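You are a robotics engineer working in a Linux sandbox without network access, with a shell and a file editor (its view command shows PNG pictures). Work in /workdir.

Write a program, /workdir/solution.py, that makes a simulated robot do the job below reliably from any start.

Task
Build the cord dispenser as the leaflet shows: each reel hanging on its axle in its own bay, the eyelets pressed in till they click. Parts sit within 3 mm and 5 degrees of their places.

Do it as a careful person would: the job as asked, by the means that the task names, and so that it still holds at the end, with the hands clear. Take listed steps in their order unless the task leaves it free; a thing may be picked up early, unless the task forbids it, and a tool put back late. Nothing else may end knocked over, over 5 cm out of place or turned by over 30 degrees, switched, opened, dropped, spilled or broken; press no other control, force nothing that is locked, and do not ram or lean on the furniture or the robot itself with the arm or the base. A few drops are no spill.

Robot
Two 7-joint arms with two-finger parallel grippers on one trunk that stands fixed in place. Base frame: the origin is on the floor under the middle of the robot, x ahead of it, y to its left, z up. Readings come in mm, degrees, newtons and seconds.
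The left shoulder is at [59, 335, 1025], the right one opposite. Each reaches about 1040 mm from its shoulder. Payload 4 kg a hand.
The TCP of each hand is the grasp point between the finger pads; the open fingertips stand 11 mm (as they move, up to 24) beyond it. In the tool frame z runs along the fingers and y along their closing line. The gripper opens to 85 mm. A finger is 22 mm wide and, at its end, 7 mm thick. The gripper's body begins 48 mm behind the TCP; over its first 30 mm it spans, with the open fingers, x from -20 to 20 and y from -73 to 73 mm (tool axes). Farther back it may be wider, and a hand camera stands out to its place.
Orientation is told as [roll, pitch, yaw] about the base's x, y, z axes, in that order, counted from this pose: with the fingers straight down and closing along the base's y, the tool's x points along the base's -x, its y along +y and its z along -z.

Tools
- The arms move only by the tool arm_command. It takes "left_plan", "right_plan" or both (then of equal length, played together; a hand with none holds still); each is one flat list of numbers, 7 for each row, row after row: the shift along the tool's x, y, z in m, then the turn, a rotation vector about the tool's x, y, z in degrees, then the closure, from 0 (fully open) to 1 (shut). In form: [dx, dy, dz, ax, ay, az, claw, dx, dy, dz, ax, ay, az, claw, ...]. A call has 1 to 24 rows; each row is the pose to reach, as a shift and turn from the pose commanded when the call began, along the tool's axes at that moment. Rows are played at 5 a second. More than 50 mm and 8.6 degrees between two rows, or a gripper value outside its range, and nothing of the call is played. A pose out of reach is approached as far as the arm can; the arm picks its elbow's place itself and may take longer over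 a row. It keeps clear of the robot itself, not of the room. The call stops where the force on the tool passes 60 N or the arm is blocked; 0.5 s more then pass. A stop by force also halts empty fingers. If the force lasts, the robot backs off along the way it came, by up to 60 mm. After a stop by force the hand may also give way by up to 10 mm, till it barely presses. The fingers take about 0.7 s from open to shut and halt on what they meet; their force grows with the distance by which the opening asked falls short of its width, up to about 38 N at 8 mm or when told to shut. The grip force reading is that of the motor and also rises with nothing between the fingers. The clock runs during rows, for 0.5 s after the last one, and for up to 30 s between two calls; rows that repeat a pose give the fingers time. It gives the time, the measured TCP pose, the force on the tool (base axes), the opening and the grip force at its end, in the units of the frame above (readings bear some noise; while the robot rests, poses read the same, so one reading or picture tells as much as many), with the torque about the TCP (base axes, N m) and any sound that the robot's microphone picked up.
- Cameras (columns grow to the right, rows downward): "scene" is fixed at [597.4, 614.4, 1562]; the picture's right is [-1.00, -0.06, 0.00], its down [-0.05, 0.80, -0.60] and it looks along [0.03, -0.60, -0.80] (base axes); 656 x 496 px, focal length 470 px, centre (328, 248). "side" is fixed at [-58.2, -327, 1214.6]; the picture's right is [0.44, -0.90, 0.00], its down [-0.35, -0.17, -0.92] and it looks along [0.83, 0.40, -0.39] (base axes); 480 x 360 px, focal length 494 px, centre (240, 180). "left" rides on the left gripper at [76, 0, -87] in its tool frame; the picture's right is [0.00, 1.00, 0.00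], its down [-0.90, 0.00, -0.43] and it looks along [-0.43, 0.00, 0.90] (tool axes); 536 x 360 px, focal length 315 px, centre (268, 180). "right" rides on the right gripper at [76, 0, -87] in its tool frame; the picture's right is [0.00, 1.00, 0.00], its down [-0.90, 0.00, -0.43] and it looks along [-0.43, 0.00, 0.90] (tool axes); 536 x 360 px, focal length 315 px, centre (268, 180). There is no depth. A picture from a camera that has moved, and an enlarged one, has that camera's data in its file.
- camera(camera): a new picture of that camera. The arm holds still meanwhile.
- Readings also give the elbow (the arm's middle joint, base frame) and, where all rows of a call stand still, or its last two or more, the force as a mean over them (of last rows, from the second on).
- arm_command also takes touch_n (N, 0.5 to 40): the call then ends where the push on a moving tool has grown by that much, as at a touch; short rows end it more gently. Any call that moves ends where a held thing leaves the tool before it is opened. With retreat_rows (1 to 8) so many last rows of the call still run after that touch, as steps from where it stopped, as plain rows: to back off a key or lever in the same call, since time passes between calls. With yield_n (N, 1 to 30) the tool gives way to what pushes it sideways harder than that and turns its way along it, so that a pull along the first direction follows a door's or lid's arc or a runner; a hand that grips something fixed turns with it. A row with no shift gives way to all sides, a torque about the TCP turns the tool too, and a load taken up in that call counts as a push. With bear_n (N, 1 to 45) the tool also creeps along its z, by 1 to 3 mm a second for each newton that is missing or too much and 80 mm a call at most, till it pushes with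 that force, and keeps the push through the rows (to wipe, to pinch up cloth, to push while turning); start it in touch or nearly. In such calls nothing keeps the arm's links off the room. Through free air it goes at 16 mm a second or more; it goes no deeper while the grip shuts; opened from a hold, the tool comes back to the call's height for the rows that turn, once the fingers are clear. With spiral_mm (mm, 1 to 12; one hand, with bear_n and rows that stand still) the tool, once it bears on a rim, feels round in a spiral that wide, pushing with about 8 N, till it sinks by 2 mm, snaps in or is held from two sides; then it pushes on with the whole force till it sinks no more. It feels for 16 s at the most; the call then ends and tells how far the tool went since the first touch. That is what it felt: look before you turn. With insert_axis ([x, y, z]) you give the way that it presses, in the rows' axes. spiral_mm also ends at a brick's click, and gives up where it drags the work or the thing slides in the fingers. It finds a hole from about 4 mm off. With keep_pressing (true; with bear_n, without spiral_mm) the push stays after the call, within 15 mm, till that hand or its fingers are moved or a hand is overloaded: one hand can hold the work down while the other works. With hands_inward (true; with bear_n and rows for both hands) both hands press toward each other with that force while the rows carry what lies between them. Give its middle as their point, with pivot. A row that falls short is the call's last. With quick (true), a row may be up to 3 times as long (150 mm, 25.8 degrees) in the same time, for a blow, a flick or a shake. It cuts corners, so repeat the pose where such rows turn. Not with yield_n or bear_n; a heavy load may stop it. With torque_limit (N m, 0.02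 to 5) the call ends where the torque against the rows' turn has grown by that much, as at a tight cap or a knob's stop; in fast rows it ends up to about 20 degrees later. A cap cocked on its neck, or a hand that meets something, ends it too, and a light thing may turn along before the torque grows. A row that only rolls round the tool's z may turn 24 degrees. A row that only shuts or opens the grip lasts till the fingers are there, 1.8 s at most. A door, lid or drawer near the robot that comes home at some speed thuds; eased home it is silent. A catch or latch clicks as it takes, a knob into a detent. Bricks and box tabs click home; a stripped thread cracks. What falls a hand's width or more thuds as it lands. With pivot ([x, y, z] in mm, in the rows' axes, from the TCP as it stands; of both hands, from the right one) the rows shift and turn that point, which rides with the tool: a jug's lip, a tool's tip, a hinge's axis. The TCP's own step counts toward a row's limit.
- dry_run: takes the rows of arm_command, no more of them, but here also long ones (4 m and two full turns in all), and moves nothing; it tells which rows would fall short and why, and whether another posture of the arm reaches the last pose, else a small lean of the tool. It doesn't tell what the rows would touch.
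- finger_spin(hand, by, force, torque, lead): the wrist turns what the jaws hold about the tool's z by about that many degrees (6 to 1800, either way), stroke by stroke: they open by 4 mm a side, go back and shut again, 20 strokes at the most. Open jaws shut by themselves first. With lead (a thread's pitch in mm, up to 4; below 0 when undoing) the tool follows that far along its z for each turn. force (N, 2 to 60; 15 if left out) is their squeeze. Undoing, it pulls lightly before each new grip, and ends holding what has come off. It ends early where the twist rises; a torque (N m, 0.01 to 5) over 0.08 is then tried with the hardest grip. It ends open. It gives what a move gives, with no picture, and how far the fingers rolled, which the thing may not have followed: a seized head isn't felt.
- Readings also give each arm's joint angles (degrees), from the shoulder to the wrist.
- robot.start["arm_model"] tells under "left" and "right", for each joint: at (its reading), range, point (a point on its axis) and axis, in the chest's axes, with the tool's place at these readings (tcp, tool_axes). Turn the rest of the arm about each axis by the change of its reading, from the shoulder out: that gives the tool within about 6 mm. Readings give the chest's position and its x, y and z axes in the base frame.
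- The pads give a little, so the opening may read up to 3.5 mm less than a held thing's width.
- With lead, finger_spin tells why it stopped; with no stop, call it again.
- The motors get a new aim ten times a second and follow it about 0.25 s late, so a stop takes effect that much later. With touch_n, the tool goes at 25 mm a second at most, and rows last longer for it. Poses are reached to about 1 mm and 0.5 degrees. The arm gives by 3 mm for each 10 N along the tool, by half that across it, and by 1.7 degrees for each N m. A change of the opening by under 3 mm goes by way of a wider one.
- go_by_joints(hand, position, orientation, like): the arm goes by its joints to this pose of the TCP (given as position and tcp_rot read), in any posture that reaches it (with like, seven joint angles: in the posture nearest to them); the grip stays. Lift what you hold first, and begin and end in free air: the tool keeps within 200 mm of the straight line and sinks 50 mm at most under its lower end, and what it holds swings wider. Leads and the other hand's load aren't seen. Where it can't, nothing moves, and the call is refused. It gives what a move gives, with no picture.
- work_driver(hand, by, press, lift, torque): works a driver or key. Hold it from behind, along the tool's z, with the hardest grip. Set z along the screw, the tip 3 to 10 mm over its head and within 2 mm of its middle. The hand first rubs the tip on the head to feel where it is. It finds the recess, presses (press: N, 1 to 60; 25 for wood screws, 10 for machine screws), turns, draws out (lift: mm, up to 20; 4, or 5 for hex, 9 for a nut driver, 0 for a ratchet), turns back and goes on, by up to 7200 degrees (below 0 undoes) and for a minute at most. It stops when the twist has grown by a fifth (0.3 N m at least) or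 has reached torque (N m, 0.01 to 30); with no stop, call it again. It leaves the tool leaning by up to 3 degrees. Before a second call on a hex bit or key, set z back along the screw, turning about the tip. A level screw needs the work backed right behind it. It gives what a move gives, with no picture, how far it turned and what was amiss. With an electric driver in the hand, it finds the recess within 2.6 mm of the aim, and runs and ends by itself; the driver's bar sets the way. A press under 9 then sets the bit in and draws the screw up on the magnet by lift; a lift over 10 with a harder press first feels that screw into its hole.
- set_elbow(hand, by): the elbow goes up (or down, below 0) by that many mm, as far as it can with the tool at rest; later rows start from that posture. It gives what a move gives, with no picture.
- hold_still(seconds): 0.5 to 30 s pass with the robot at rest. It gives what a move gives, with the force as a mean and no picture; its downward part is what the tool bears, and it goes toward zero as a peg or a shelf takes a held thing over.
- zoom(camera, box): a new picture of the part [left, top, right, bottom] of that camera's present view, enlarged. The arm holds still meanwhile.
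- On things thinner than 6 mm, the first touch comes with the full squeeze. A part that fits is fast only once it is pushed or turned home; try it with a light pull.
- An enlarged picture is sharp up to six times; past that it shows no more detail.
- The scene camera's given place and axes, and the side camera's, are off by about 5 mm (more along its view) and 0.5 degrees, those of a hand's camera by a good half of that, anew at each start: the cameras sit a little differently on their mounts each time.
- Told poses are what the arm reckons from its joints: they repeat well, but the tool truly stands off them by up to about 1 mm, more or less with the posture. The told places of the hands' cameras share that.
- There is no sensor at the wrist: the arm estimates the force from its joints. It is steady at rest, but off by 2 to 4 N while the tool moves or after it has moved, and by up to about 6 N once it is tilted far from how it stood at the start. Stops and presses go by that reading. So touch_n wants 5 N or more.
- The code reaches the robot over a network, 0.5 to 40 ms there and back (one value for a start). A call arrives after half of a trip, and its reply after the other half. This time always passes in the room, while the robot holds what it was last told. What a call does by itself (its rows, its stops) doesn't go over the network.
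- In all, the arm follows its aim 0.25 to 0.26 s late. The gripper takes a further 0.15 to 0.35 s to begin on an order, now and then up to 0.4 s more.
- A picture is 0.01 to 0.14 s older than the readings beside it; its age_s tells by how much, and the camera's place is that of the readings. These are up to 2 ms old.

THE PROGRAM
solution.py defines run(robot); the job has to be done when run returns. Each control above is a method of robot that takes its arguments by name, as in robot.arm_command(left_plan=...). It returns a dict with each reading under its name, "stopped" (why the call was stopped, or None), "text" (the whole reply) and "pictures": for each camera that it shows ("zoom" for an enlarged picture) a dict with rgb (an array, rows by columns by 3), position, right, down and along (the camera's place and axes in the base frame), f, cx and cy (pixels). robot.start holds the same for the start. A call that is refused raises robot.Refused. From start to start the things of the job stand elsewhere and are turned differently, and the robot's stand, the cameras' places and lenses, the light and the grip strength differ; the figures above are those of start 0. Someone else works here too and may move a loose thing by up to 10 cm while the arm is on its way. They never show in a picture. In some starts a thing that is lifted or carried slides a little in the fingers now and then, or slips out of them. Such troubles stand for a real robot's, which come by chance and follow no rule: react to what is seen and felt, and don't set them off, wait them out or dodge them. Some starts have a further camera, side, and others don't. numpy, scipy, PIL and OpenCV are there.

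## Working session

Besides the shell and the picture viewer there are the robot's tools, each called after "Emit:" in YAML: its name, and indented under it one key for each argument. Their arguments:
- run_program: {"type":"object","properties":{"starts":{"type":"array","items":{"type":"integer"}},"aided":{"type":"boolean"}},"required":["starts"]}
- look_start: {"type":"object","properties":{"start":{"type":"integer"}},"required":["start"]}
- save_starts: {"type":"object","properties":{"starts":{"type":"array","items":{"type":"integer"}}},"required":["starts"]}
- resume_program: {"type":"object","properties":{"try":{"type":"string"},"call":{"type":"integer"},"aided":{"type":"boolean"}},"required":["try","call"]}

Start 0 reads:
time_s: 0.0
left_position: [508.1, 192.1, 1023.1]
left_tcp_rot: [0.0, 0.0, 0.0]
left_contact_force: [0.0, 0.0, 0.0]
left_moment: [0.0, 0.0, 0.0]
left_finger_gap: 85.3
left_grip_force: 0.1
left_joint angles: [-6.6, 27.7, -37.8, 80.6, 17.0, 77.4, 148.3]
left_elbow: [250.2, 358.9, 1399.0]
right_position: [426.9, -170.8, 1070.1]
right_tcp_rot: [0.1, -0.1, 0.0]
right_contact_force: [0.0, 0.0, 0.0]
right_moment: [0.0, 0.0, 0.0]
right_finger_gap: 85.3
right_grip_force: 0.0
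right_joint angles: [-10.8, 17.7, -46.4, 86.7, 12.9, 81.0, 143.7]
right_elbow: [180.0, -360.0, 1427.2]
chest position: [-0.0, 0.1, 1024.7]
chest axes: [[1.0, 0.0, 0.0], [0.0, 1.0, 0.0], [0.0, 0.0, 1.0]]
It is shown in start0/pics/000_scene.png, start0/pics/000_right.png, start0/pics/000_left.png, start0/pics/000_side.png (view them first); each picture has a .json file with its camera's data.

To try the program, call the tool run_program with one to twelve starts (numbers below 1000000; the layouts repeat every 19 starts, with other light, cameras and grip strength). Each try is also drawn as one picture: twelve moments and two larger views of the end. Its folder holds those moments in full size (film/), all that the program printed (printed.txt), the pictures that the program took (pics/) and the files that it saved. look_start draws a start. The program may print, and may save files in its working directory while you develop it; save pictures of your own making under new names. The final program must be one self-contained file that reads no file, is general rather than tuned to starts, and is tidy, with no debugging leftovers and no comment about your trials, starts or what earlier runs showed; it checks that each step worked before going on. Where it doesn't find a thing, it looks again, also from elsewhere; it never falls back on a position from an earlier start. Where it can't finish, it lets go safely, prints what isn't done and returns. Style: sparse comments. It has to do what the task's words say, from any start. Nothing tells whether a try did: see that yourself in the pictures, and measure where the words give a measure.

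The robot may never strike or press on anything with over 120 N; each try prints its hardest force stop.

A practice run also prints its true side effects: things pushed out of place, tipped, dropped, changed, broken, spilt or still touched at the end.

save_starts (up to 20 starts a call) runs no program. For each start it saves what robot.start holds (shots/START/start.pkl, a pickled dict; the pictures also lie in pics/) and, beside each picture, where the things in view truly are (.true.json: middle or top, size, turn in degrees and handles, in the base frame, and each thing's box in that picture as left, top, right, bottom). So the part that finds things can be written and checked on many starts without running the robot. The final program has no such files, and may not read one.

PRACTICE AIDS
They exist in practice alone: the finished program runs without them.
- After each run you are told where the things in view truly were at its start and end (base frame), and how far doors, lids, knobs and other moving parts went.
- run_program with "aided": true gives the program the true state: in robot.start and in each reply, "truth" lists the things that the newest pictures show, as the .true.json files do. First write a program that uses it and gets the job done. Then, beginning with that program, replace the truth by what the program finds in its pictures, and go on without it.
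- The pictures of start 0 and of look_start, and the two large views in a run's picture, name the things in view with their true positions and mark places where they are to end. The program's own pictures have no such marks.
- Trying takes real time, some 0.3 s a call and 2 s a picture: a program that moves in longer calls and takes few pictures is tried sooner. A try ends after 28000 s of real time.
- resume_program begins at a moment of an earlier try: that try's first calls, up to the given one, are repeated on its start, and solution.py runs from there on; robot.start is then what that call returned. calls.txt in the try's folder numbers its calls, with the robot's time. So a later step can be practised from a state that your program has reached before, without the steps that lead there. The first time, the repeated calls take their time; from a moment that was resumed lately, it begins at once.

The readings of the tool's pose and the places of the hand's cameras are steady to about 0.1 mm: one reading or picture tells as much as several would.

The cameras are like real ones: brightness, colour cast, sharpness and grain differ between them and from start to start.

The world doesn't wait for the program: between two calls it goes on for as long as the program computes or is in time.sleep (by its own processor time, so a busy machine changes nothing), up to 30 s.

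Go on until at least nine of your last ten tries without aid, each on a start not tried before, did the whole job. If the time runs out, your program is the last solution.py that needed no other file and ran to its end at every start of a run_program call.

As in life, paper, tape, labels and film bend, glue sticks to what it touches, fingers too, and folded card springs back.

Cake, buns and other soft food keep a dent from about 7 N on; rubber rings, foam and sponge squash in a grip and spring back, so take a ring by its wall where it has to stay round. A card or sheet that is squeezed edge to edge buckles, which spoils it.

```bash
cd /workdir; ls -laR . | head -50; cat start0/pics/*.json; nproc; free -g
```

```text
.:
total 16
drwxr-xr-x  4 agent agent 4096 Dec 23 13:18 .
drwxr-xr-x 22 root  root  4096 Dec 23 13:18 ..
drwxr-xr-x  2 agent agent 4096 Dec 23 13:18 pics
drwxr-xr-x  3 agent agent 4096 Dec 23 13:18 start0

./pics:
total 8
drwxr-xr-x 2 agent agent 4096 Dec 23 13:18 .
drwxr-xr-x 4 agent agent 4096 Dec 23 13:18 ..

./start0:
total 12
drwxr-xr-x 3 agent agent 4096 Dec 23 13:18 .
drwxr-xr-x 4 agent agent 4096 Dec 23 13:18 ..
drwxr-xr-x 2 agent agent 4096 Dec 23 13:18 pics

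./start0/pics:
total 1268
drwxr-xr-x 2 agent agent   4096 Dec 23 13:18 .
drwxr-xr-x 3 agent agent   4096 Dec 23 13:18 ..
-rw-r--r-- 1 agent agent    191 Jan  1  1970 000_left.json
-rw-r--r-- 1 agent agent 261788 Jan  1  1970 000_left.png
-rw-r--r-- 1 agent agent    194 Jan  1  1970 000_right.json
-rw-r--r-- 1 agent agent 280516 Jan  1  1970 000_right.png
-rw-r--r-- 1 agent agent    197 Jan  1  1970 000_scene.json
-rw-r--r-- 1 agent agent 445249 Jan  1  1970 000_scene.png
-rw-r--r-- 1 agent agent    195 Jan  1  1970 000_side.json
-rw-r--r-- 1 agent agent 279732 Jan  1  1970 000_side.png
{"position": [432.8, 191.9, 1110.0], "right": [0.0004, 1.0, -0.0007], "down": [0.9021, 0.0, 0.4317], "along": [0.4317, -0.0009, -0.9021], "f": 315.3, "cx": 268.0, "cy": 180.0, "age_s": 0.104}{"position": [350.5, -172.5, 1156.1], "right": [0.0003, 1.0, 0.0006], "down": [0.9016, -0.0005, 0.4327], "along": [0.4327, 0.0004, -0.9016], "f": 315.3, "cx": 268.0, "cy": 180.0, "age_s": 0.108}{"position": [597.4, 614.4, 1562.0], "right": [-0.9984, -0.0568, 0.0], "down": [-0.0456, 0.8011, -0.5967], "along": [0.0339, -0.5958, -0.8024], "f": 470.3, "cx": 328.0, "cy": 248.0, "age_s": 0.108}{"position": [-58.2, -327.0, 1214.6], "right": [0.4369, -0.8995, 0.0], "down": [-0.3521, -0.171, -0.9202], "along": [0.8277, 0.402, -0.3914], "f": 494.5, "cx": 240.0, "cy": 180.0, "age_s": 0.133}2
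               total        used        free      shared  buff/cache   available
Mem:               3           0           3           0           0           3
Swap:              0           0           0
```

View /workdir/start0/pics/000_scene.png

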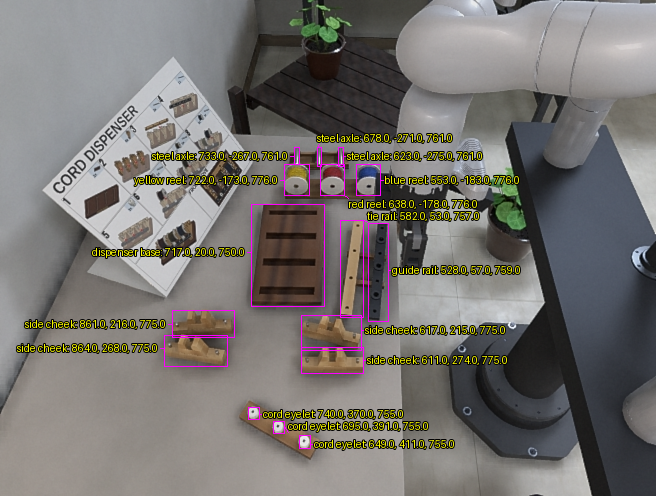

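View /workdir/start0/pics/000_right.png

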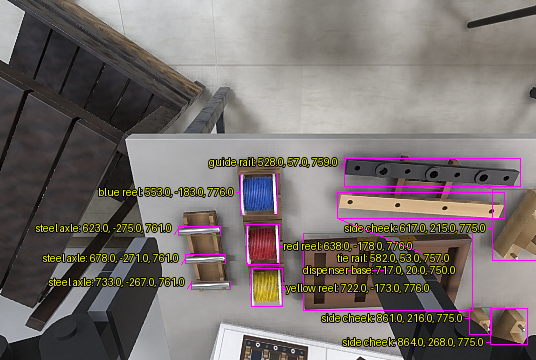

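View /workdir/start0/pics/000_left.png

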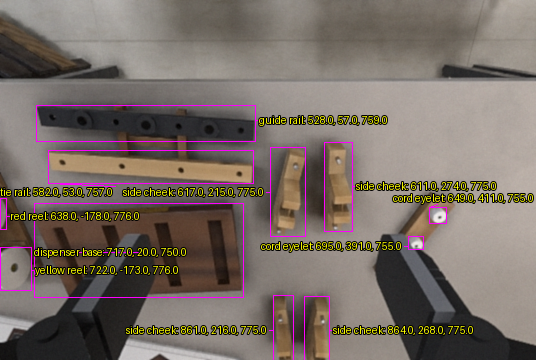

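View /workdir/start0/pics/000_side.png

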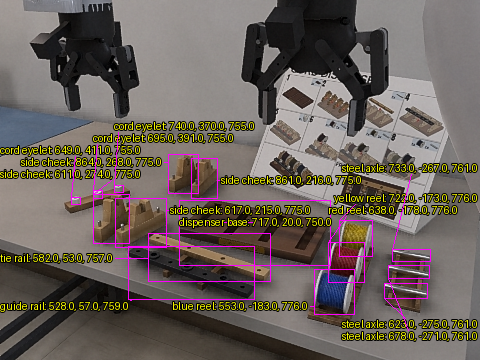

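Emit:
save_starts:
  starts: [0,1,2,3,4,5,6,7,8,9,10,11,12,13,14,15,16,17,18]

```text
shots/0: start.pkl, pics/000_scene.true.json, pics/000_right.true.json, pics/000_left.true.json, pics/000_side.true.json
shots/1: start.pkl, pics/000_scene.true.json, pics/000_right.true.json, pics/000_left.true.json, pics/000_side.true.json
shots/2: start.pkl, pics/000_scene.true.json, pics/000_right.true.json, pics/000_left.true.json, pics/000_side.true.json
shots/3: start.pkl, pics/000_scene.true.json, pics/000_right.true.json, pics/000_left.true.json, pics/000_side.true.json
shots/4: start.pkl, pics/000_scene.true.json, pics/000_right.true.json, pics/000_left.true.json, pics/000_side.true.json
shots/5: start.pkl, pics/000_scene.true.json, pics/000_right.true.json, pics/000_left.true.json, pics/000_side.true.json
shots/6: start.pkl, pics/000_scene.true.json, pics/000_right.true.json, pics/000_left.true.json, pics/000_side.true.json
shots/7: start.pkl, pics/000_scene.true.json, pics/000_right.true.json, pics/000_left.true.json, pics/000_side.true.json
shots/8: start.pkl, pics/000_scene.true.json, pics/000_right.true.json, pics/000_left.true.json, pics/000_side.true.json
shots/9: start.pkl, pics/000_scene.true.json, pics/000_right.true.json, pics/000_left.true.json, pics/000_side.true.json
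shots/10: start.pkl, pics/000_scene.true.json, pics/000_right.true.json, pics/000_left.true.json, pics/000_side.true.json
shots/11: start.pkl, pics/000_scene.true.json, pics/000_right.true.json, pics/000_left.true.json, pics/000_side.true.json
shots/12: start.pkl, pics/000_scene.true.json, pics/000_right.true.json, pics/000_left.true.json, pics/000_side.true.json
shots/13: start.pkl, pics/000_scene.true.json, pics/000_right.true.json, pics/000_left.true.json, pics/000_side.true.json
shots/14: start.pkl, pics/000_scene.true.json, pics/000_right.true.json, pics/000_left.true.json, pics/000_side.true.json
shots/15: start.pkl, pics/000_scene.true.json, pics/000_right.true.json, pics/000_left.true.json, pics/000_side.true.json
shots/16: start.pkl, pics/000_scene.true.json, pics/000_right.true.json, pics/000_left.true.json, pics/000_side.true.json
shots/17: start.pkl, pics/000_scene.true.json, pics/000_right.true.json, pics/000_left.true.json, pics/000_side.true.json
shots/18: start.pkl, pics/000_scene.true.json, pics/000_right.true.json, pics/000_left.true.json, pics/000_side.true.json
```

```bash
cd /workdir; ls shots/0 shots/0/pics; cat shots/0/pics/*scene.true.json; python3 -c "
import pickle
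d=pickle.load(open('shots/0/start.pkl','rb'))
for k,v in d.items():
    if k!='pictures': print(k,v)
"; python3 -V; pip list 2>/dev/null
```

```text
shots/0:
pics
start.pkl

shots/0/pics:
000_left.json
000_left.png
000_left.true.json
000_right.json
000_right.png
000_right.true.json
000_scene.json
000_scene.png
000_scene.true.json
000_side.json
000_side.png
000_side.true.json
{"time_s": 0.0, "things": [{"name": "dispenser base", "centre": [717.0, 20.0, 750.0], "size": [260.0, 140.0, 20.0], "yaw": -87.0, "tilt": 0, "foot_top_z": [740.0, 760.0], "box": [251, 204, 324, 306]}, {"name": "side cheek", "centre": [617.0, 215.0, 775.0], "size": [18.0, 110.0, 70.0], "yaw": -102.0, "tilt": 0, "foot_top_z": [740.0, 810.0], "box": [301, 315, 361, 350]}, {"name": "side cheek", "centre": [611.0, 274.0, 775.0], "size": [18.0, 110.0, 70.0], "yaw": -87.0, "tilt": 0, "foot_top_z": [740.0, 810.0], "box": [301, 347, 363, 373]}, {"name": "side cheek", "centre": [861.0, 216.0, 775.0], "size": [18.0, 110.0, 70.0], "yaw": -83.0, "tilt": 0, "foot_top_z": [740.0, 810.0], "box": [172, 310, 234, 337]}, {"name": "side cheek", "centre": [864.0, 268.0, 775.0], "size": [18.0, 110.0, 70.0], "yaw": -96.0, "tilt": 0, "foot_top_z": [740.0, 810.0], "box": [164, 335, 227, 366]}, {"name": "steel axle", "centre": [623.0, -275.0, 761.0], "size": [10.0, 10.0, 63.0], "yaw": -176.0, "tilt": 90, "foot_top_z": [755.0, 766.0], "box": [338, 147, 343, 166]}, {"name": "red reel", "centre": [638.0, -178.0, 776.0], "size": [56.0, 56.0, 46.0], "yaw": -177.0, "tilt": 90, "foot_top_z": [746.0, 806.0], "box": [320, 164, 344, 195]}, {"name": "steel axle", "centre": [678.0, -271.0, 761.0], "size": [10.0, 10.0, 63.0], "yaw": -176.0, "tilt": 90, "foot_top_z": [755.0, 766.0], "box": [317, 147, 321, 166]}, {"name": "yellow reel", "centre":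 [722.0, -173.0, 776.0], "size": [56.0, 56.0, 46.0], "yaw": -177.0, "tilt": 90, "foot_top_z": [746.0, 806.0], "box": [284, 164, 309, 195]}, {"name": "steel axle", "centre": [733.0, -267.0, 761.0], "size": [10.0, 10.0, 63.0], "yaw": -176.0, "tilt": 90, "foot_top_z": [755.0, 766.0], "box": [294, 147, 299, 164]}, {"name": "blue reel", "centre": [553.0, -183.0, 776.0], "size": [56.0, 56.0, 46.0], "yaw": -177.0, "tilt": 90, "foot_top_z": [746.0, 806.0], "box": [356, 164, 380, 195]}, {"name": "guide rail", "centre": [528.0, 57.0, 759.0], "size": [240.0, 22.0, 14.0], "yaw": -94.0, "tilt": 0, "foot_top_z": [752.0, 766.0], "box": [368, 223, 388, 321]}, {"name": "tie rail", "centre": [582.0, 53.0, 757.0], "size": [240.0, 22.0, 10.0], "yaw": -94.0, "tilt": 0, "foot_top_z": [752.0, 762.0], "box": [340, 220, 363, 317]}, {"name": "cord eyelet", "centre": [649.0, 411.0, 755.0], "size": [18.0, 18.0, 20.0], "yaw": -115.0, "tilt": 0, "foot_top_z": [745.0, 764.0], "box": [299, 435, 310, 448]}, {"name": "cord eyelet", "centre": [695.0, 391.0, 755.0], "size": [18.0, 18.0, 20.0], "yaw": -115.0, "tilt": 0, "foot_top_z": [745.0, 764.0], "box": [273, 421, 284, 433]}, {"name": "cord eyelet", "centre": [740.0, 370.0, 755.0], "size": [18.0, 18.0, 20.0], "yaw": -115.0, "tilt": 0, "foot_top_z": [745.0, 764.0], "box": [248, 407, 259, 419]}]}stopped None
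text time_s: 0.0
left_position: [508.1, 192.1, 1023.1]
left_tcp_rot: [0.0, 0.0, 0.0]
left_contact_force: [0.0, 0.0, 0.0]
left_moment: [0.0, 0.0, 0.0]
left_finger_gap: 85.3
left_grip_force: 0.1
left_joint angles: [-6.6, 27.7, -37.8, 80.6, 17.0, 77.4, 148.3]
left_elbow: [250.2, 358.9, 1399.0]
right_position: [426.9, -170.8, 1070.1]
right_tcp_rot: [0.1, -0.1, 0.0]
right_contact_force: [0.0, 0.0, 0.0]
right_moment: [0.0, 0.0, 0.0]
right_finger_gap: 85.3
right_grip_force: 0.0
right_joint angles: [-10.8, 17.7, -46.4, 86.7, 12.9, 81.0, 143.7]
right_elbow: [180.0, -360.0, 1427.2]
chest position: [-0.0, 0.1, 1024.7]
chest axes: [[1.0, 0.0, 0.0], [0.0, 1.0, 0.0], [0.0, 0.0, 1.0]]
time_s 0.0
left_position [508.1, 192.1, 1023.1]
left_tcp_rot [0.0, 0.0, 0.0]
left_contact_force [0.0, 0.0, 0.0]
left_moment [0.0, 0.0, 0.0]
left_finger_gap 85.3
left_grip_force 0.1
left_joint angles [-6.6, 27.7, -37.8, 80.6, 17.0, 77.4, 148.3]
left_elbow [250.2, 358.9, 1399.0]
right_position [426.9, -170.8, 1070.1]
right_tcp_rot [0.1, -0.1, 0.0]
right_contact_force [0.0, 0.0, 0.0]
right_moment [0.0, 0.0, 0.0]
right_finger_gap 85.3
right_grip_force 0.0
right_joint angles [-10.8, 17.7, -46.4, 86.7, 12.9, 81.0, 143.7]
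right_elbow [180.0, -360.0, 1427.2]
chest position [-0.0, 0.1, 1024.7]
chest axes [[1.0, 0.0, 0.0], [0.0, 1.0, 0.0], [0.0, 0.0, 1.0]]
arm_model {'left': {'at': [-6.58, 27.7, -37.77, 80.61, 16.97, 77.41, 148.34], 'range': [[-175.0, 175.0], [-126.0, 126.0], [-175.0, 175.0], [2.0, 145.0], [-175.0, 175.0], [-117.0, 117.0], [-175.0, 175.0]], 'point': [[60.0, 330.0, -128.4], [59.4, 335.3, 0.0], [155.8, 352.9, 186.3], [250.1, 358.7, 374.4], [420.4, 246.5, 330.7], [508.3, 192.1, 307.6], [508.2, 191.9, 140.2]], 'axis': [[0.0, 0.0, -1.0], [-0.1147, 0.9934, 0.0], [0.4618, 0.0533, 0.8854], [0.4481, 0.8475, -0.2847], [0.8306, -0.5124, -0.218], [0.5251, 0.8511, 0.0002], [0.0001, 0.0002, -1.0]], 'slides': [False, False, False, False, False, False, False], 'tcp': [508.2, 192.0, -1.9], 'tool_axes': [[-1.0, 0.0003, -0.0001], [0.0003, 1.0, 0.0002], [0.0001, 0.0002, -1.0]]}, 'right': {'at': [-10.78, 17.71, -46.43, 86.72, 12.87, 81.0, 143.7], 'range': [[-175.0, 175.0], [-126.0, 126.0], [-175.0, 175.0], [2.0, 145.0], [-175.0, 175.0], [-117.0, 117.0], [-175.0, 175.0]], 'point': [[60.0, -330.0, -128.4], [59.0, -335.3, 0.0], [120.7, -353.5, 200.4], [180.0, -360.3, 402.2], [342.5, -233.3, 371.3], [426.8, -171.3, 354.9], [426.8, -170.9, 187.5]], 'axis': [[0.0, 0.0, 1.0], [0.1871, 0.9823, 0.0], [-0.2988, 0.0569, -0.9526], [-0.549, 0.8062, 0.2204], [-0.7963, -0.5847, 0.1549], [-0.5918, 0.8061, 0.0004], [-0.001, -0.0012, 1.0]], 'slides': [False, False, False, False, False, False, False], 'tcp': [427.0, -170.8, 45.4], 'tool_axes': [[-1.0, 0.0004, -0.001], [0.0004, 1.0, 0.0012], [0.001, 0.0012, -1.0]]}}
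Python 3.13.15
```

```bash
cd /workdir; python3 -c "
import numpy, scipy, cv2, PIL
print(numpy.__version__, scipy.__version__, cv2.__version__, PIL.__version__)
try:
    import matplotlib; print('mpl')
except Exception as e: print(e)
from PIL import Image
import glob
for cam,(w,h) in dict(scene=(656,496)).items():
  for k in range(0,19,6):
    M=Image.new('RGB',(w*3,h*2))
    for i in range(6):
        if k+i<19: M.paste(Image.open(f'shots/{k+i}/pics/000_{cam}.png'),((i%3)*w,(i//3)*h))
    M.save(f'pics/m_{cam}_{k}.png')
"
python3 - <<'E'
import json,pickle
for s in range(19):
    d=pickle.load(open(f'/workdir/shots/{s}/start.pkl','rb'))
    T={}
    print('==',s,{k:(v['rgb'].shape,round(v['f']),[round(x) for x in v['position']]) for k,v in d['pictures'].items() if k in('scene','left')}, d['chest position'],d['left_position'],d['right_position'])
    seen=set()
    for c in ('scene','left','right','side'):
        for t in json.load(open(f'/workdir/shots/{s}/pics/000_{c}.true.json'))['things']:
            k=(t['name'],tuple(t['centre']))
            if k in seen: continue
            seen.add(k); T.setdefault(t['name'],[]).append((tuple(int(x) for x in t['centre']),int(t['yaw']),tuple(int(x) for x in t['size'])))
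    if s<4:
      for k,v in T.items(): print('  ',k,v[0][2],[x[:2] for x in v])
    else: print('  ',{k:(len(v),v[0][2]) for k,v in T.items()} if s<6 else '',T['dispenser base'][0])
E
```

```text
2.3.5 1.16.1 4.12.0 12.3.0
No module named 'matplotlib'
== 0 {'scene': ((496, 656, 3), 470, [597, 614, 1562]), 'left': ((360, 536, 3), 315, [433, 192, 1110])} [-0.0, 0.1, 1024.7] [508.1, 192.1, 1023.1] [426.9, -170.8, 1070.1]
   dispenser base (260, 140, 20) [((717, 20, 750), -87)]
   side cheek (18, 110, 70) [((617, 215, 775), -102), ((611, 274, 775), -87), ((861, 216, 775), -83), ((864, 268, 775), -96)]
   steel axle (10, 10, 63) [((623, -275, 761), -176), ((678, -271, 761), -176), ((733, -267, 761), -176)]
   red reel (56, 56, 46) [((638, -178, 776), -177)]
   yellow reel (56, 56, 46) [((722, -173, 776), -177)]
   blue reel (56, 56, 46) [((553, -183, 776), -177)]
   guide rail (240, 22, 14) [((528, 57, 759), -94)]
   tie rail (240, 22, 10) [((582, 53, 757), -94)]
   cord eyelet (18, 18, 20) [((649, 411, 755), -115), ((695, 391, 755), -115), ((740, 370, 755), -115)]
== 1 {'scene': ((496, 656, 3), 527, [1037, 476, 1563]), 'left': ((360, 536, 3), 315, [406, 252, 1160])} [-0.0, -0.0, 1024.9] [481.7, 251.9, 1073.5] [523.1, -146.3, 996.0]
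   dispenser base (260, 140, 20) [((757, 37, 750), -98)]
   side cheek (18, 110, 70) [((598, 184, 775), -70), ((578, 269, 775), -91), ((737, 216, 775), -98), ((770, 281, 775), -96)]
   steel axle (10, 10, 63) [((677, -274, 761), 169), ((731, -285, 761), 169), ((785, -296, 761), 169)]
   red reel (56, 56, 46) [((680, -179, 776), -177)]
   yellow reel (56, 56, 46) [((765, -174, 776), -177)]
   blue reel (56, 56, 46) [((595, -184, 776), -177)]
   guide rail (240, 22, 14) [((545, 21, 759), -98)]
   tie rail (240, 22, 10) [((599, 13, 757), -98)]
   cord eyelet (18, 18, 20) [((665, 377, 755), -79), ((714, 386, 755), -79), ((764, 395, 755), -79)]
== 2 {'scene': ((496, 656, 3), 560, [336, 715, 1343]), 'left': ((360, 536, 3), 315, [330, 214, 1170])} [0.1, 0.0, 1024.9] [407.3, 213.4, 1083.4] [519.1, -159.2, 1000.4]
   dispenser base (260, 140, 20) [((764, 43, 750), -94)]
   side cheek (18, 110, 70) [((587, 190, 775), -89), ((579, 257, 775), -88), ((722, 218, 775), -83), ((767, 276, 775), -95)]
   steel axle (10, 10, 63) [((609, -301, 761), -166), ((663, -288, 761), -166), ((716, -275, 761), -166)]
   red reel (56, 56, 46) [((721, -160, 776), -172)]
   yellow reel (56, 56, 46) [((805, -148, 776), -172)]
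   blue reel (56, 56, 46) [((637, -172, 776), -172)]
   guide rail (240, 22, 14) [((564, 38, 759), -99)]
   tie rail (240, 22, 10) [((617, 29, 757), -99)]
   cord eyelet (18, 18, 20) [((602, 377, 755), -111), ((648, 359, 755), -111), ((695, 341, 755), -111)]
== 3 {'scene': ((496, 656, 3), 534, [1071, -465, 1453]), 'left': ((360, 536, 3), 315, [403, 257, 1159])} [-0.2, -0.0, 1024.9] [478.8, 256.5, 1072.1] [499.9, -212.6, 983.9]
   dispenser base (260, 140, 20) [((730, 45, 750), -94)]
   side cheek (18, 110, 70) [((599, 229, 775), -92), ((583, 288, 775), -94), ((758, 216, 775), -79), ((820, 288, 775), -84)]
   steel axle (10, 10, 63) [((632, -304, 761), -169), ((686, -294, 761), -169), ((740, -283, 761), -169)]
   red reel (56, 56, 46) [((625, -174, 776), -173)]
   yellow reel (56, 56, 46) [((710, -163, 776), -173)]
   blue reel (56, 56, 46) [((541, -184, 776), -173)]
   guide rail (240, 22, 14) [((532, 53, 759), -83)]
   tie rail (240, 22, 10) [((586, 60, 757), -83)]
   cord eyelet (18, 18, 20) [((670, 399, 755), -124), ((712, 371, 755), -124), ((753, 343, 755), -124)]
== 4 {'scene': ((496, 656, 3), 514, [480, 623, 1515]), 'left': ((360, 536, 3), 315, [426, 204, 1111])} [0.0, 0.0, 1024.6] [503.0, 203.7, 1024.2] [493.7, -228.0, 1065.3]
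   {'dispenser base': (1, (260, 140, 20)), 'side cheek': (4, (18, 110, 70)), 'steel axle': (3, (10, 10, 63)), 'red reel': (1, (56, 56, 46)), 'yellow reel': (1, (56, 56, 46)), 'blue reel': (1, (56, 56, 46)), 'guide rail': (1, (240, 22, 14)), 'tie rail': (1, (240, 22, 10)), 'cord eyelet': (3, (18, 18, 20))} ((732, 47, 750), -89, (260, 140, 20))
== 5 {'scene': ((496, 656, 3), 680, [788, 722, 1894]), 'left': ((360, 536, 3), 315, [415, 235, 1159])} [-0.0, -0.1, 1024.7] [490.6, 235.7, 1072.2] [500.0, -212.9, 1016.0]
   {'dispenser base': (1, (260, 140, 20)), 'side cheek': (4, (18, 110, 70)), 'steel axle': (3, (10, 10, 63)), 'red reel': (1, (56, 56, 46)), 'yellow reel': (1, (56, 56, 46)), 'blue reel': (1, (56, 56, 46)), 'guide rail': (1, (240, 22, 14)), 'tie rail': (1, (240, 22, 10)), 'cord eyelet': (3, (18, 18, 20))} ((741, 30, 750), -104, (260, 140, 20))
== 6 {'scene': ((496, 656, 3), 681, [114, 961, 1554]), 'left': ((360, 536, 3), 315, [413, 237, 1150])} [-0.0, -0.1, 1025.0] [489.4, 236.7, 1063.4] [498.7, -214.7, 1046.7]
    ((730, 27, 750), -92, (260, 140, 20))
== 7 {'scene': ((496, 656, 3), 681, [255, 963, 1508]), 'left': ((360, 536, 3), 315, [417, 225, 1073])} [-0.1, 0.0, 1024.9] [493.8, 225.8, 985.9] [505.6, -199.0, 1033.3]
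    ((723, 44, 750), -94, (260, 140, 20))
== 8 {'scene': ((496, 656, 3), 555, [906, -537, 1466]), 'left': ((360, 536, 3), 315, [409, 243, 1098])} [0.2, 0.1, 1024.7] [485.6, 243.3, 1010.7] [500.9, -211.3, 1044.0]
    ((767, 32, 750), -65, (260, 140, 20))
== 9 {'scene': ((496, 656, 3), 558, [516, -39, 1760]), 'left': ((360, 536, 3), 315, [423, 213, 1068])} [-0.0, 0.1, 1024.7] [499.3, 213.7, 980.4] [516.4, -169.2, 1020.4]
    ((764, 49, 750), -86, (260, 140, 20))
== 10 {'scene': ((496, 656, 3), 523, [357, 442, 1599]), 'left': ((360, 536, 3), 315, [357, 154, 1160])} [-0.2, 0.1, 1024.7] [433.1, 154.8, 1073.8] [501.1, -211.7, 1032.0]
    ((761, 32, 750), -107, (260, 140, 20))
== 11 {'scene': ((496, 656, 3), 556, [452, 501, 1624]), 'left': ((360, 536, 3), 315, [398, 265, 1124])} [-0.1, 0.1, 1024.7] [474.2, 264.6, 1036.7] [516.1, -170.1, 982.9]
    ((708, 50, 750), -90, (260, 140, 20))
== 12 {'scene': ((496, 656, 3), 552, [437, -502, 1568]), 'left': ((360, 536, 3), 315, [349, 176, 1155])} [0.0, 0.0, 1024.7] [424.9, 176.9, 1068.3] [442.0, -127.4, 1077.0]
    ((735, 36, 750), -89, (260, 140, 20))
== 13 {'scene': ((496, 656, 3), 486, [649, 592, 1526]), 'left': ((360, 536, 3), 315, [418, 224, 1113])} [-0.1, 0.1, 1024.9] [495.1, 224.3, 1025.7] [512.3, -180.7, 1042.6]
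    ((763, 15, 750), -88, (260, 140, 20))
== 14 {'scene': ((496, 656, 3), 531, [516, 608, 1586]), 'left': ((360, 536, 3), 315, [391, 279, 1165])} [-0.1, -0.1, 1024.8] [466.8, 278.9, 1078.1] [521.4, -152.9, 1011.0]
    ((748, 26, 750), -92, (260, 140, 20))
== 15 {'scene': ((496, 656, 3), 543, [955, 432, 1592]), 'left': ((360, 536, 3), 315, [408, 245, 1083])} [-0.1, 0.1, 1024.8] [484.2, 245.3, 995.9] [517.4, -164.1, 984.0]
    ((733, 43, 750), -89, (260, 140, 20))
== 16 {'scene': ((496, 656, 3), 482, [800, 473, 1627]), 'left': ((360, 536, 3), 315, [397, 267, 1148])} [-0.0, 0.0, 1024.8] [473.7, 266.6, 1060.7] [493.4, -228.4, 1042.0]
    ((732, 32, 750), -88, (260, 140, 20))
== 17 {'scene': ((496, 656, 3), 681, [496, -922, 1708]), 'left': ((360, 536, 3), 315, [410, 240, 1087])} [0.2, -0.0, 1024.7] [487.0, 241.0, 1000.4] [443.8, -121.5, 1064.4]
    ((735, 35, 750), -81, (260, 140, 20))
== 18 {'scene': ((496, 656, 3), 583, [696, 790, 1357]), 'left': ((360, 536, 3), 315, [410, 242, 1086])} [-0.1, -0.1, 1025.0] [487.1, 241.5, 998.8] [443.4, -121.8, 1042.4]
    ((750, 25, 750), -102, (260, 140, 20))
```

View /workdir/pics/m_scene_0.png

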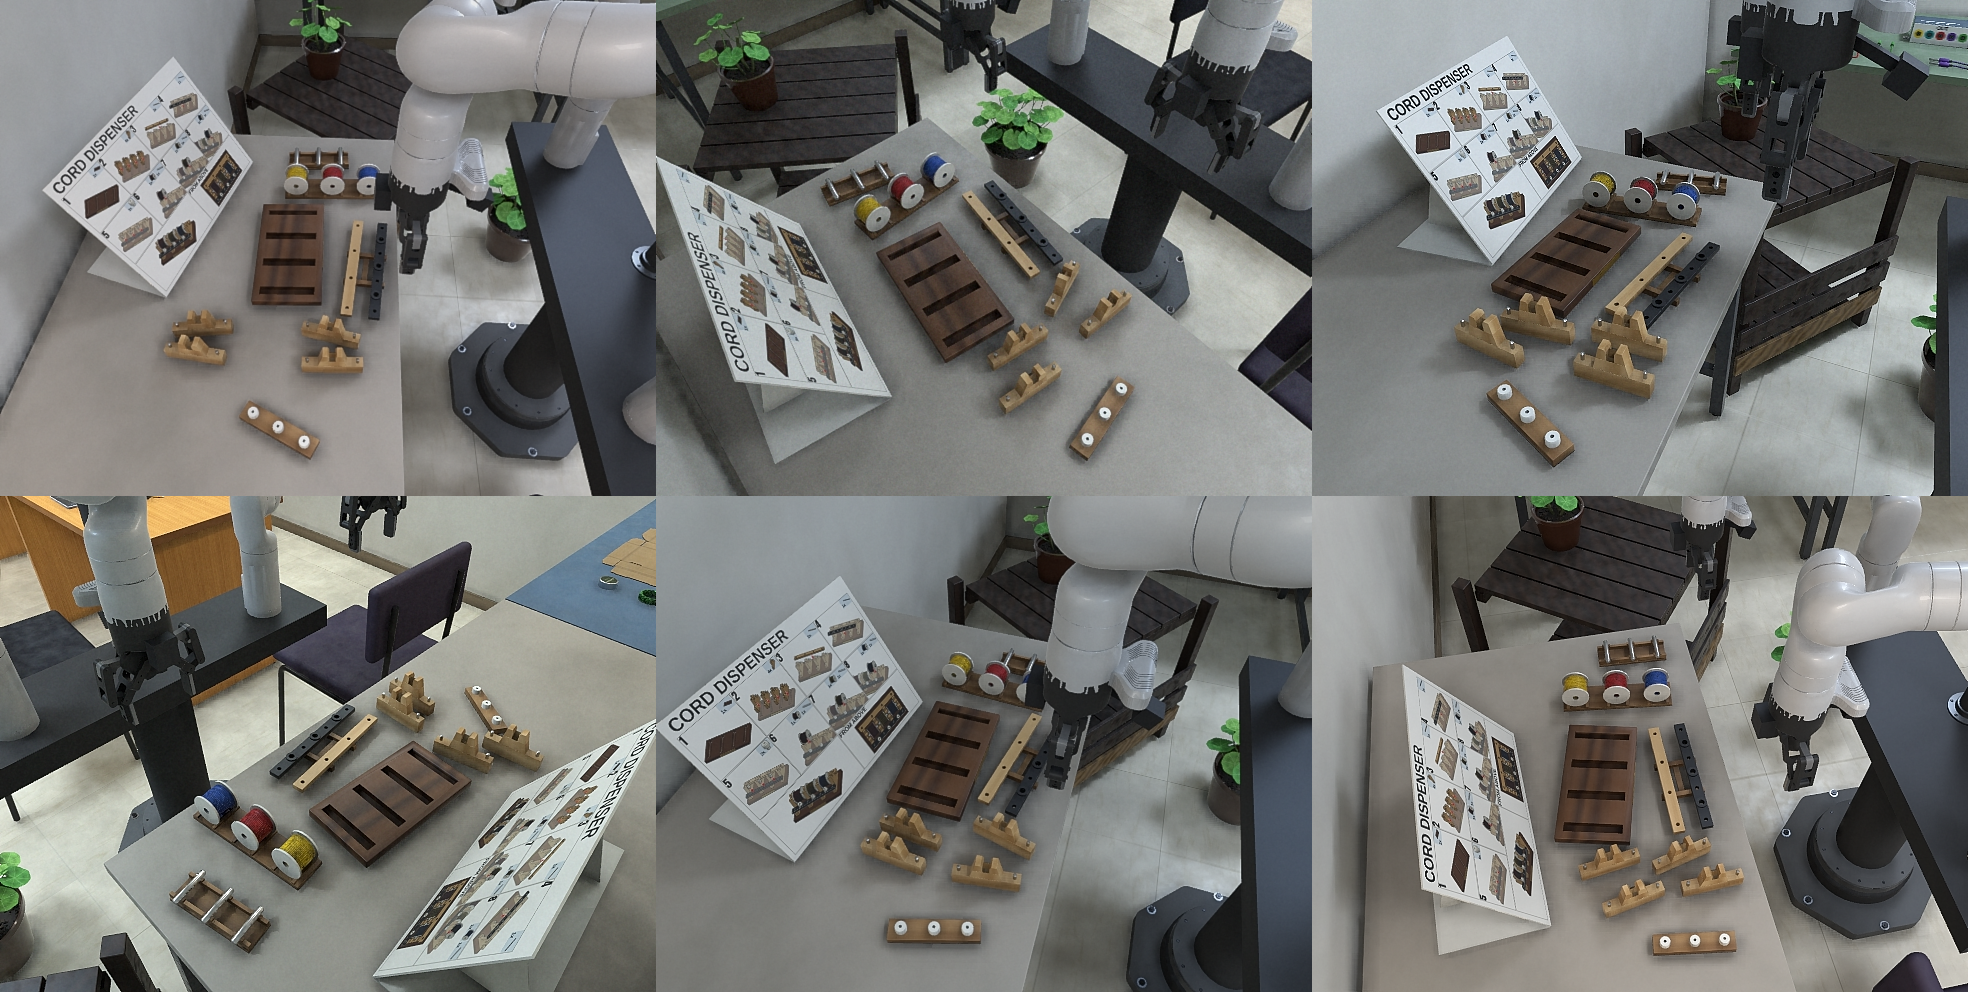

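```bash
cd /workdir; mkdir -p dev; cat > dev/lib0.py <<'E'
import numpy as np, pickle
from scipy.spatial.transform import Rotation as Rot
from PIL import Image
R0=np.diag([-1.,1,-1])
def rpy(r,p,y): return Rot.from_euler('xyz',[r,p,y],degrees=True).as_matrix()@R0
def to_rpy(R): return Rot.from_matrix(R@R0).as_euler('xyz',degrees=True)
class Arm:
    def __init__(s,robot,name):
        s.r=robot;s.n=name;s.last=robot.start
        s.p=np.array(robot.start[name+'_position'],float);s.R=rpy(*robot.start[name+'_tcp_rot']);s.c=0.
    def meas(s): return np.array(s.last[s.n+'_position']),rpy(*s.last[s.n+'_tcp_rot'])
    def move(s,p=None,R=None,c=None,step=40,astep=8,hold=0,**kw):
        p=s.p if p is None else np.array(p,float);R=s.R if R is None else R
        c=s.c if c is None else c
        while True:
            d=s.R.T@(p-s.p);rv=Rot.from_matrix(s.R.T@R).as_rotvec(degrees=True)
            n=max(1,int(np.ceil(max(np.linalg.norm(d)/step,np.linalg.norm(rv)/astep))))
            m=min(n,24-hold)
            rows=[[*(d*k/n/1000),*(rv*k/n),c] for k in range(1,m+1)]
            rows+=rows[-1:]*hold
            o=s.r.arm_command(**{s.n+'_plan':[float(x) for r in rows for x in r]},**kw)
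            s.last=o;s.c=c
            if o['stopped'] or kw.get('bear_n'):
                s.p,s.R=s.meas();print('stop',o['stopped']);return o
            s.p=s.p+s.R@d*m/n;s.R=s.R@Rot.from_rotvec(rv*m/n,degrees=True).as_matrix()
            if m==n:return o
def save(o,name,key=None):
    P=o['pictures'];p=P[key] if key else list(P.values())[0]
    Image.fromarray(p['rgb']).save(name+'.png');pickle.dump(p,open(name+'.pkl','wb'));return p
E
cat dev/lib0.py > solution.py; cat >> solution.py <<'E'
def run(robot):
    L=Arm(robot,'left');R=Arm(robot,'right')
    o=L.move([450,400,1100])
    print(o['text']);print(o.keys(),o['pictures'].keys())
    o=R.move([720,-70,1080],rpy(0,-35,0))
    print(o['text'])
    save(robot.camera(camera='right'),'leaf')
    for i,b in enumerate([[100,0,436,360],[60,0,280,180],[256,0,476,180],[60,150,280,330],[256,150,476,330]]):
        o=robot.zoom(camera='right',box=b);p=save(o,f'leafz{i}');print({k:v for k,v in p.items() if k!='rgb'},p['rgb'].shape)
    print(o['text'])
    R.move([450,-500,1100],rpy(0,0,0))
    save(robot.zoom(camera='side',box=[250,60,470,230]),'side')
E
```

```text
(no output)
```

Emit:
run_program:
  starts: [0]
  aided: true

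```text
start 0: the program ran to its end; ended at 8 s after 10 calls; force stops 0; side effects: none; picture: runs/002_start0/film.png
truly, at the start (base frame, mm): dispenser base middle [717.0, 20.0, 750.0], turned -87.0 degrees; side cheek middle [617.0, 215.0, 775.0], turned -102.0 degrees; side cheek middle [611.0, 274.0, 775.0], turned -87.0 degrees; side cheek middle [861.0, 216.0, 775.0], turned -83.0 degrees; side cheek middle [864.0, 268.0, 775.0], turned -96.0 degrees; steel axle middle [623.0, -275.0, 761.0], turned -176.0 degrees; red reel middle [638.0, -178.0, 776.0], turned -177.0 degrees; steel axle middle [678.0, -271.0, 761.0], turned -176.0 degrees; yellow reel middle [722.0, -173.0, 776.0], turned -177.0 degrees; steel axle middle [733.0, -267.0, 761.0], turned -176.0 degrees; blue reel middle [553.0, -183.0, 776.0], turned -177.0 degrees; guide rail middle [528.0, 57.0, 759.0], turned -94.0 degrees; tie rail middle [582.0, 53.0, 757.0], turned -94.0 degrees; cord eyelet middle [649.0, 411.0, 755.0], turned -115.0 degrees; cord eyelet middle [695.0, 391.0, 755.0], turned -115.0 degrees; cord eyelet middle [740.0, 370.0, 755.0], turned -115.0 degrees
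truly, at the end (base frame, mm): dispenser base middle [717.0, 20.0, 750.0], turned -87.0 degrees; side cheek middle [617.0, 215.0, 775.0], turned -102.0 degrees; side cheek middle [611.0, 274.0, 775.0], turned -87.0 degrees; side cheek middle [861.0, 216.0, 775.0], turned -83.0 degrees; side cheek middle [864.0, 268.0, 775.0], turned -96.0 degrees; steel axle middle [623.0, -275.0, 761.0], turned -176.0 degrees; red reel middle [638.0, -178.0, 776.0], turned -177.0 degrees; steel axle middle [678.0, -271.0, 761.0], turned -176.0 degrees; yellow reel middle [722.0, -173.0, 776.0], turned -177.0 degrees; steel axle middle [733.0, -267.0, 761.0], turned -176.0 degrees; blue reel middle [553.0, -183.0, 776.0], turned -177.0 degrees; guide rail middle [528.0, 57.0, 759.0], turned -94.0 degrees; tie rail middle [582.0, 53.0, 757.0], turned -94.0 degrees; cord eyelet middle [649.0, 411.0, 755.0], turned -115.0 degrees; cord eyelet middle [695.0, 391.0, 755.0], turned -115.0 degrees; cord eyelet middle [740.0, 370.0, 755.0], turned -115.0 degrees
 0.0], [0.0, 0.0, 1.0]]
dict_keys(['stopped', 'text', 'time_s', 'left_position', 'left_tcp_rot', 'left_contact_force', 'left_moment', 'left_finger_gap', 'left_grip_force', 'left_joint angles', 'left_elbow', 'right_position', 'right_tcp_rot', 'right_contact_force', 'right_moment', 'right_finger_gap', 'right_grip_force', 'right_joint angles', 'right_elbow', "left joints allow a turn about the tool's z of", 'chest position', 'chest axes', 'truth', 'pictures']) dict_keys([])
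time_s: 4.0
left_position: [450.0, 399.9, 1100.1]
left_tcp_rot: [0.0, 0.0, 0.0]
left_contact_force: [-0.7, 2.0, 1.3]
left_moment: [-0.32, -0.21, -0.06]
left_finger_gap: 85.3
left_grip_force: 0.0
left_joint angles: [-49.1, 18.3, -54.3, 82.4, 14.8, 86.8, 175.4]
left_elbow: [137.0, 432.2, 1425.9]
right_position: [720.2, -69.8, 1080.1]
right_tcp_rot: [0.1, -34.9, -0.3]
right_contact_force: [0.9, 0.7, 0.6]
right_moment: [-0.11, -0.04, 0.07]
right_finger_gap: 85.3
right_grip_force: 0.3
right_joint angles: [12.5, 38.0, -33.0, 61.9, 45.6, 60.2, 130.4]
right_elbow: [312.0, -281.0, 1358.1]
right joints allow a turn about the tool's z of: [360.0, -50.0]
chest position: [-0.0, 0.1, 1024.7]
chest axes: [[1.0, 0.0, 0.0], [0.0, 1.0, 0.0], [0.0, 0.0, 1.0]]
{'position': array([ 607.8,  -71. , 1105.3]), 'right': array([ 0.0043,  1.    , -0.    ]), 'down': array([ 0.4918, -0.0021,  0.8707]), 'along': array([ 0.8707, -0.0037, -0.4918]), 'f': 315.3, 'cx': 268.0, 'cy': 180.0, 'age_s': 0.122} (360, 536, 3)
{'position': array([ 608. ,  -71.2, 1106.1]), 'right': array([4.3e-03, 1.0e+00, 9.0e-04]), 'down': array([ 0.4899, -0.0029,  0.8718]), 'along': array([ 0.8718, -0.0033, -0.4899]), 'f': 630.7, 'cx': 464.0, 'cy': 360.0, 'age_s': 0.115} (360, 536, 3)
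{'position': array([ 607.9,  -71.1, 1106. ]), 'right': array([0.004 , 1.    , 0.0012]), 'down': array([ 0.4898, -0.003 ,  0.8718]), 'along': array([ 0.8718, -0.0028, -0.4898]), 'f': 630.7, 'cx': 72.0, 'cy': 360.0, 'age_s': 0.121} (360, 536, 3)
{'position': array([ 607.8,  -71. , 1106. ]), 'right': array([0.0039, 1.    , 0.0014]), 'down': array([ 0.4897, -0.0031,  0.8719]), 'along': array([ 0.8719, -0.0026, -0.4897]), 'f': 630.7, 'cx': 464.0, 'cy': 60.0, 'age_s': 0.124} (360, 536, 3)
{'position': array([ 607.8,  -71. , 1106.1]), 'right': array([0.0038, 1.    , 0.0016]), 'down': array([ 0.4896, -0.0032,  0.872 ]), 'along': array([ 0.872 , -0.0025, -0.4896]), 'f': 630.7, 'cx': 72.0, 'cy': 60.0, 'age_s': 0.107} (360, 536, 3)
2.00 times; it has an f, cx and cy of its own
```

```bash
cd /workdir; ls runs/002_start0 runs/002_start0/*/; cat runs/002_start0/calls.txt | cut -c1-200; python3 -c "
from PIL import Image
d='runs/002_start0/'
M=Image.new('RGB',(536*3,720))
for i,n in enumerate(['leaf','leafz4','leafz3','side','leafz2','leafz1']):
    im=Image.open(d+n+'.png')
    M.paste(im.rotate(180) if n!='side' else im,((i%3)*536,(i//3)*360))
M.save('pics/a.png')"
```

```text
runs/002_start0:
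calls.txt
film
film.png
leaf.pkl
leaf.png
leafz0.pkl
leafz0.png
leafz1.pkl
leafz1.png
leafz2.pkl
leafz2.png
leafz3.pkl
leafz3.png
leafz4.pkl
leafz4.png
pics
printed.txt
side.pkl
side.png
solution.py

runs/002_start0/film/:
00_0s.png
01_0s.png
02_0s.png
03_8s.png
04_8s.png
05_8s.png
06_8s.png
07_8s.png
08_8s.png
09_8s.png
10_8s.png
11_8s.png

runs/002_start0/pics/:
000_left.json
000_left.png
000_right.json
000_right.png
000_scene.json
000_scene.png
000_side.json
000_side.png
003_right.json
003_right.png
004_zoom.json
004_zoom.png
005_zoom.json
005_zoom.png
006_zoom.json
006_zoom.png
007_zoom.json
007_zoom.png
008_zoom.json
008_zoom.png
011_zoom.json
011_zoom.png
1 1.8 s arm_command
2 4.0 s arm_command
3 4.0 s camera
4 4.1 s zoom
5 4.3 s zoom
6 4.4 s zoom
7 4.6 s zoom
8 4.7 s zoom
9 8.1 s arm_command
10 8.2 s zoom
```

View /workdir/pics/a.png

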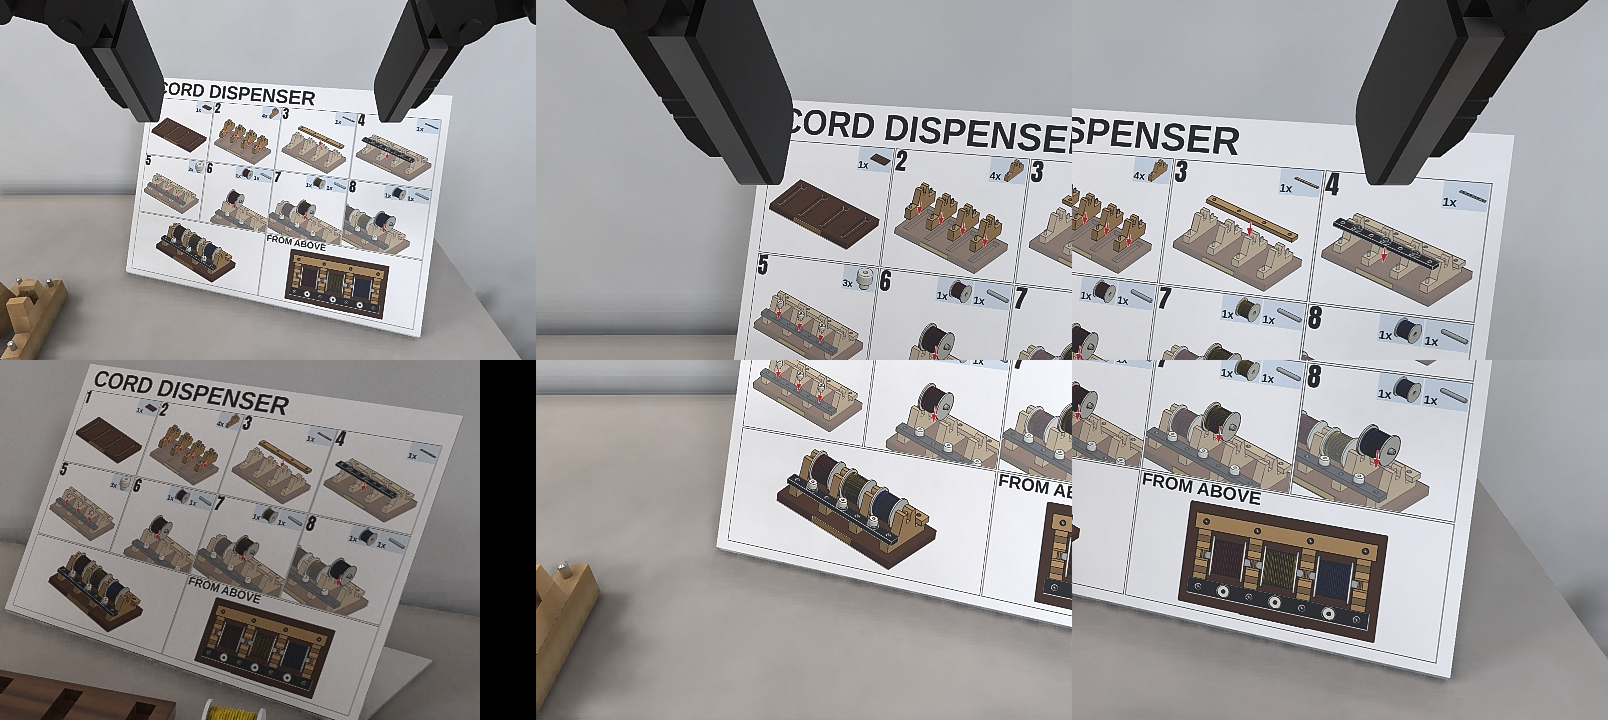

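```bash
cd /workdir; cat >> dev/lib0.py <<'E'
def proj(p,X):
    d=np.asarray(X,float)-p['position'];z=d@p['along']
    return np.stack([p['cx']+p['f']*(d@p['right'])/z,p['cy']+p['f']*(d@p['down'])/z],-1)
def zoom_at(robot,cam,p,X,half):
    u=proj(p,X);r=half*p['f']/np.linalg.norm(np.array(X)-p['position'])
    h,w=p['rgb'].shape[:2]
    return robot.zoom(camera=cam,box=[int(max(0,u[0]-r)),int(max(0,u[1]-r*h/w)),int(min(w,u[0]+r)),int(min(h,u[1]+r*h/w))])
CAM=np.array([76.,0,-87]);ALONG=np.array([-.432,0,.902])
def look_pose(X,R,dist):
    return np.array(X)-R@ALONG*dist-R@CAM
E
cat dev/lib0.py > solution.py; cat >> solution.py <<'E'
def run(robot):
    L=Arm(robot,'left');R=Arm(robot,'right')
    o=L.move([450,400,1100])
    o=R.move([720,-70,1080],rpy(0,-35,0),hold=2)
    for i,(a,b,c,d) in enumerate([(150,215,100,160),(212,282,103,168),(278,358,108,178),(350,440,112,187),(142,208,155,222),(203,275,160,232),(268,348,168,245),(342,432,178,255),(150,245,218,286),(280,395,245,322)]):
        save(robot.zoom(camera='right',box=[536-b,360-d,536-a,360-c]),f'p{i}')
    k=0
    def look(A,X,R,dist,zs):
        nonlocal k
        A.move(look_pose(X,R,dist),R,hold=2)
        p=save(robot.camera(camera=A.n),f'v{k}');print(k,A.last[A.n+'_position'],A.p)
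        for j,(Y,h) in enumerate(zs): save(zoom_at(robot,A.n,p,Y,h),f'v{k}_{j}')
        k+=1
    look(R,[660,-220,760],rpy(0,25,0),300,[([638,-178,776],60),([678,-271,761],90)])
    look(R,[640,-220,760],rpy(0,-35,0),350,[([553,-183,776],60),([623,-275,761],60)])
    look(R,[660,-220,760],rpy(0,-35,90),350,[([638,-178,776],70),([678,-271,761],90)])
    R.move(R.p+[0,0,150])
    R.move([450,-400,1100],rpy(0,0,0))
    look(L,[660,20,760],rpy(0,-30,0),400,[([650,20,750],100),([540,57,759],70)])
    look(L,[660,20,760],rpy(0,25,0),320,[([717,20,760],150),([550,57,759],130),([550,57,759],60)])
    look(L,[615,245,780],rpy(0,25,0),300,[([611,274,790],100)])
    look(L,[695,391,760],rpy(0,25,0),300,[([695,391,760],40)])
    look(L,[660,330,770],rpy(0,-45,-90),380,[([611,274,775],70),([695,391,755],35)])
    L.move(L.p+[0,0,150])
    look(L,[611,245,775],rpy(0,-45,0),380,[([611,245,775],70)])
E
```

```text
(no output)
```

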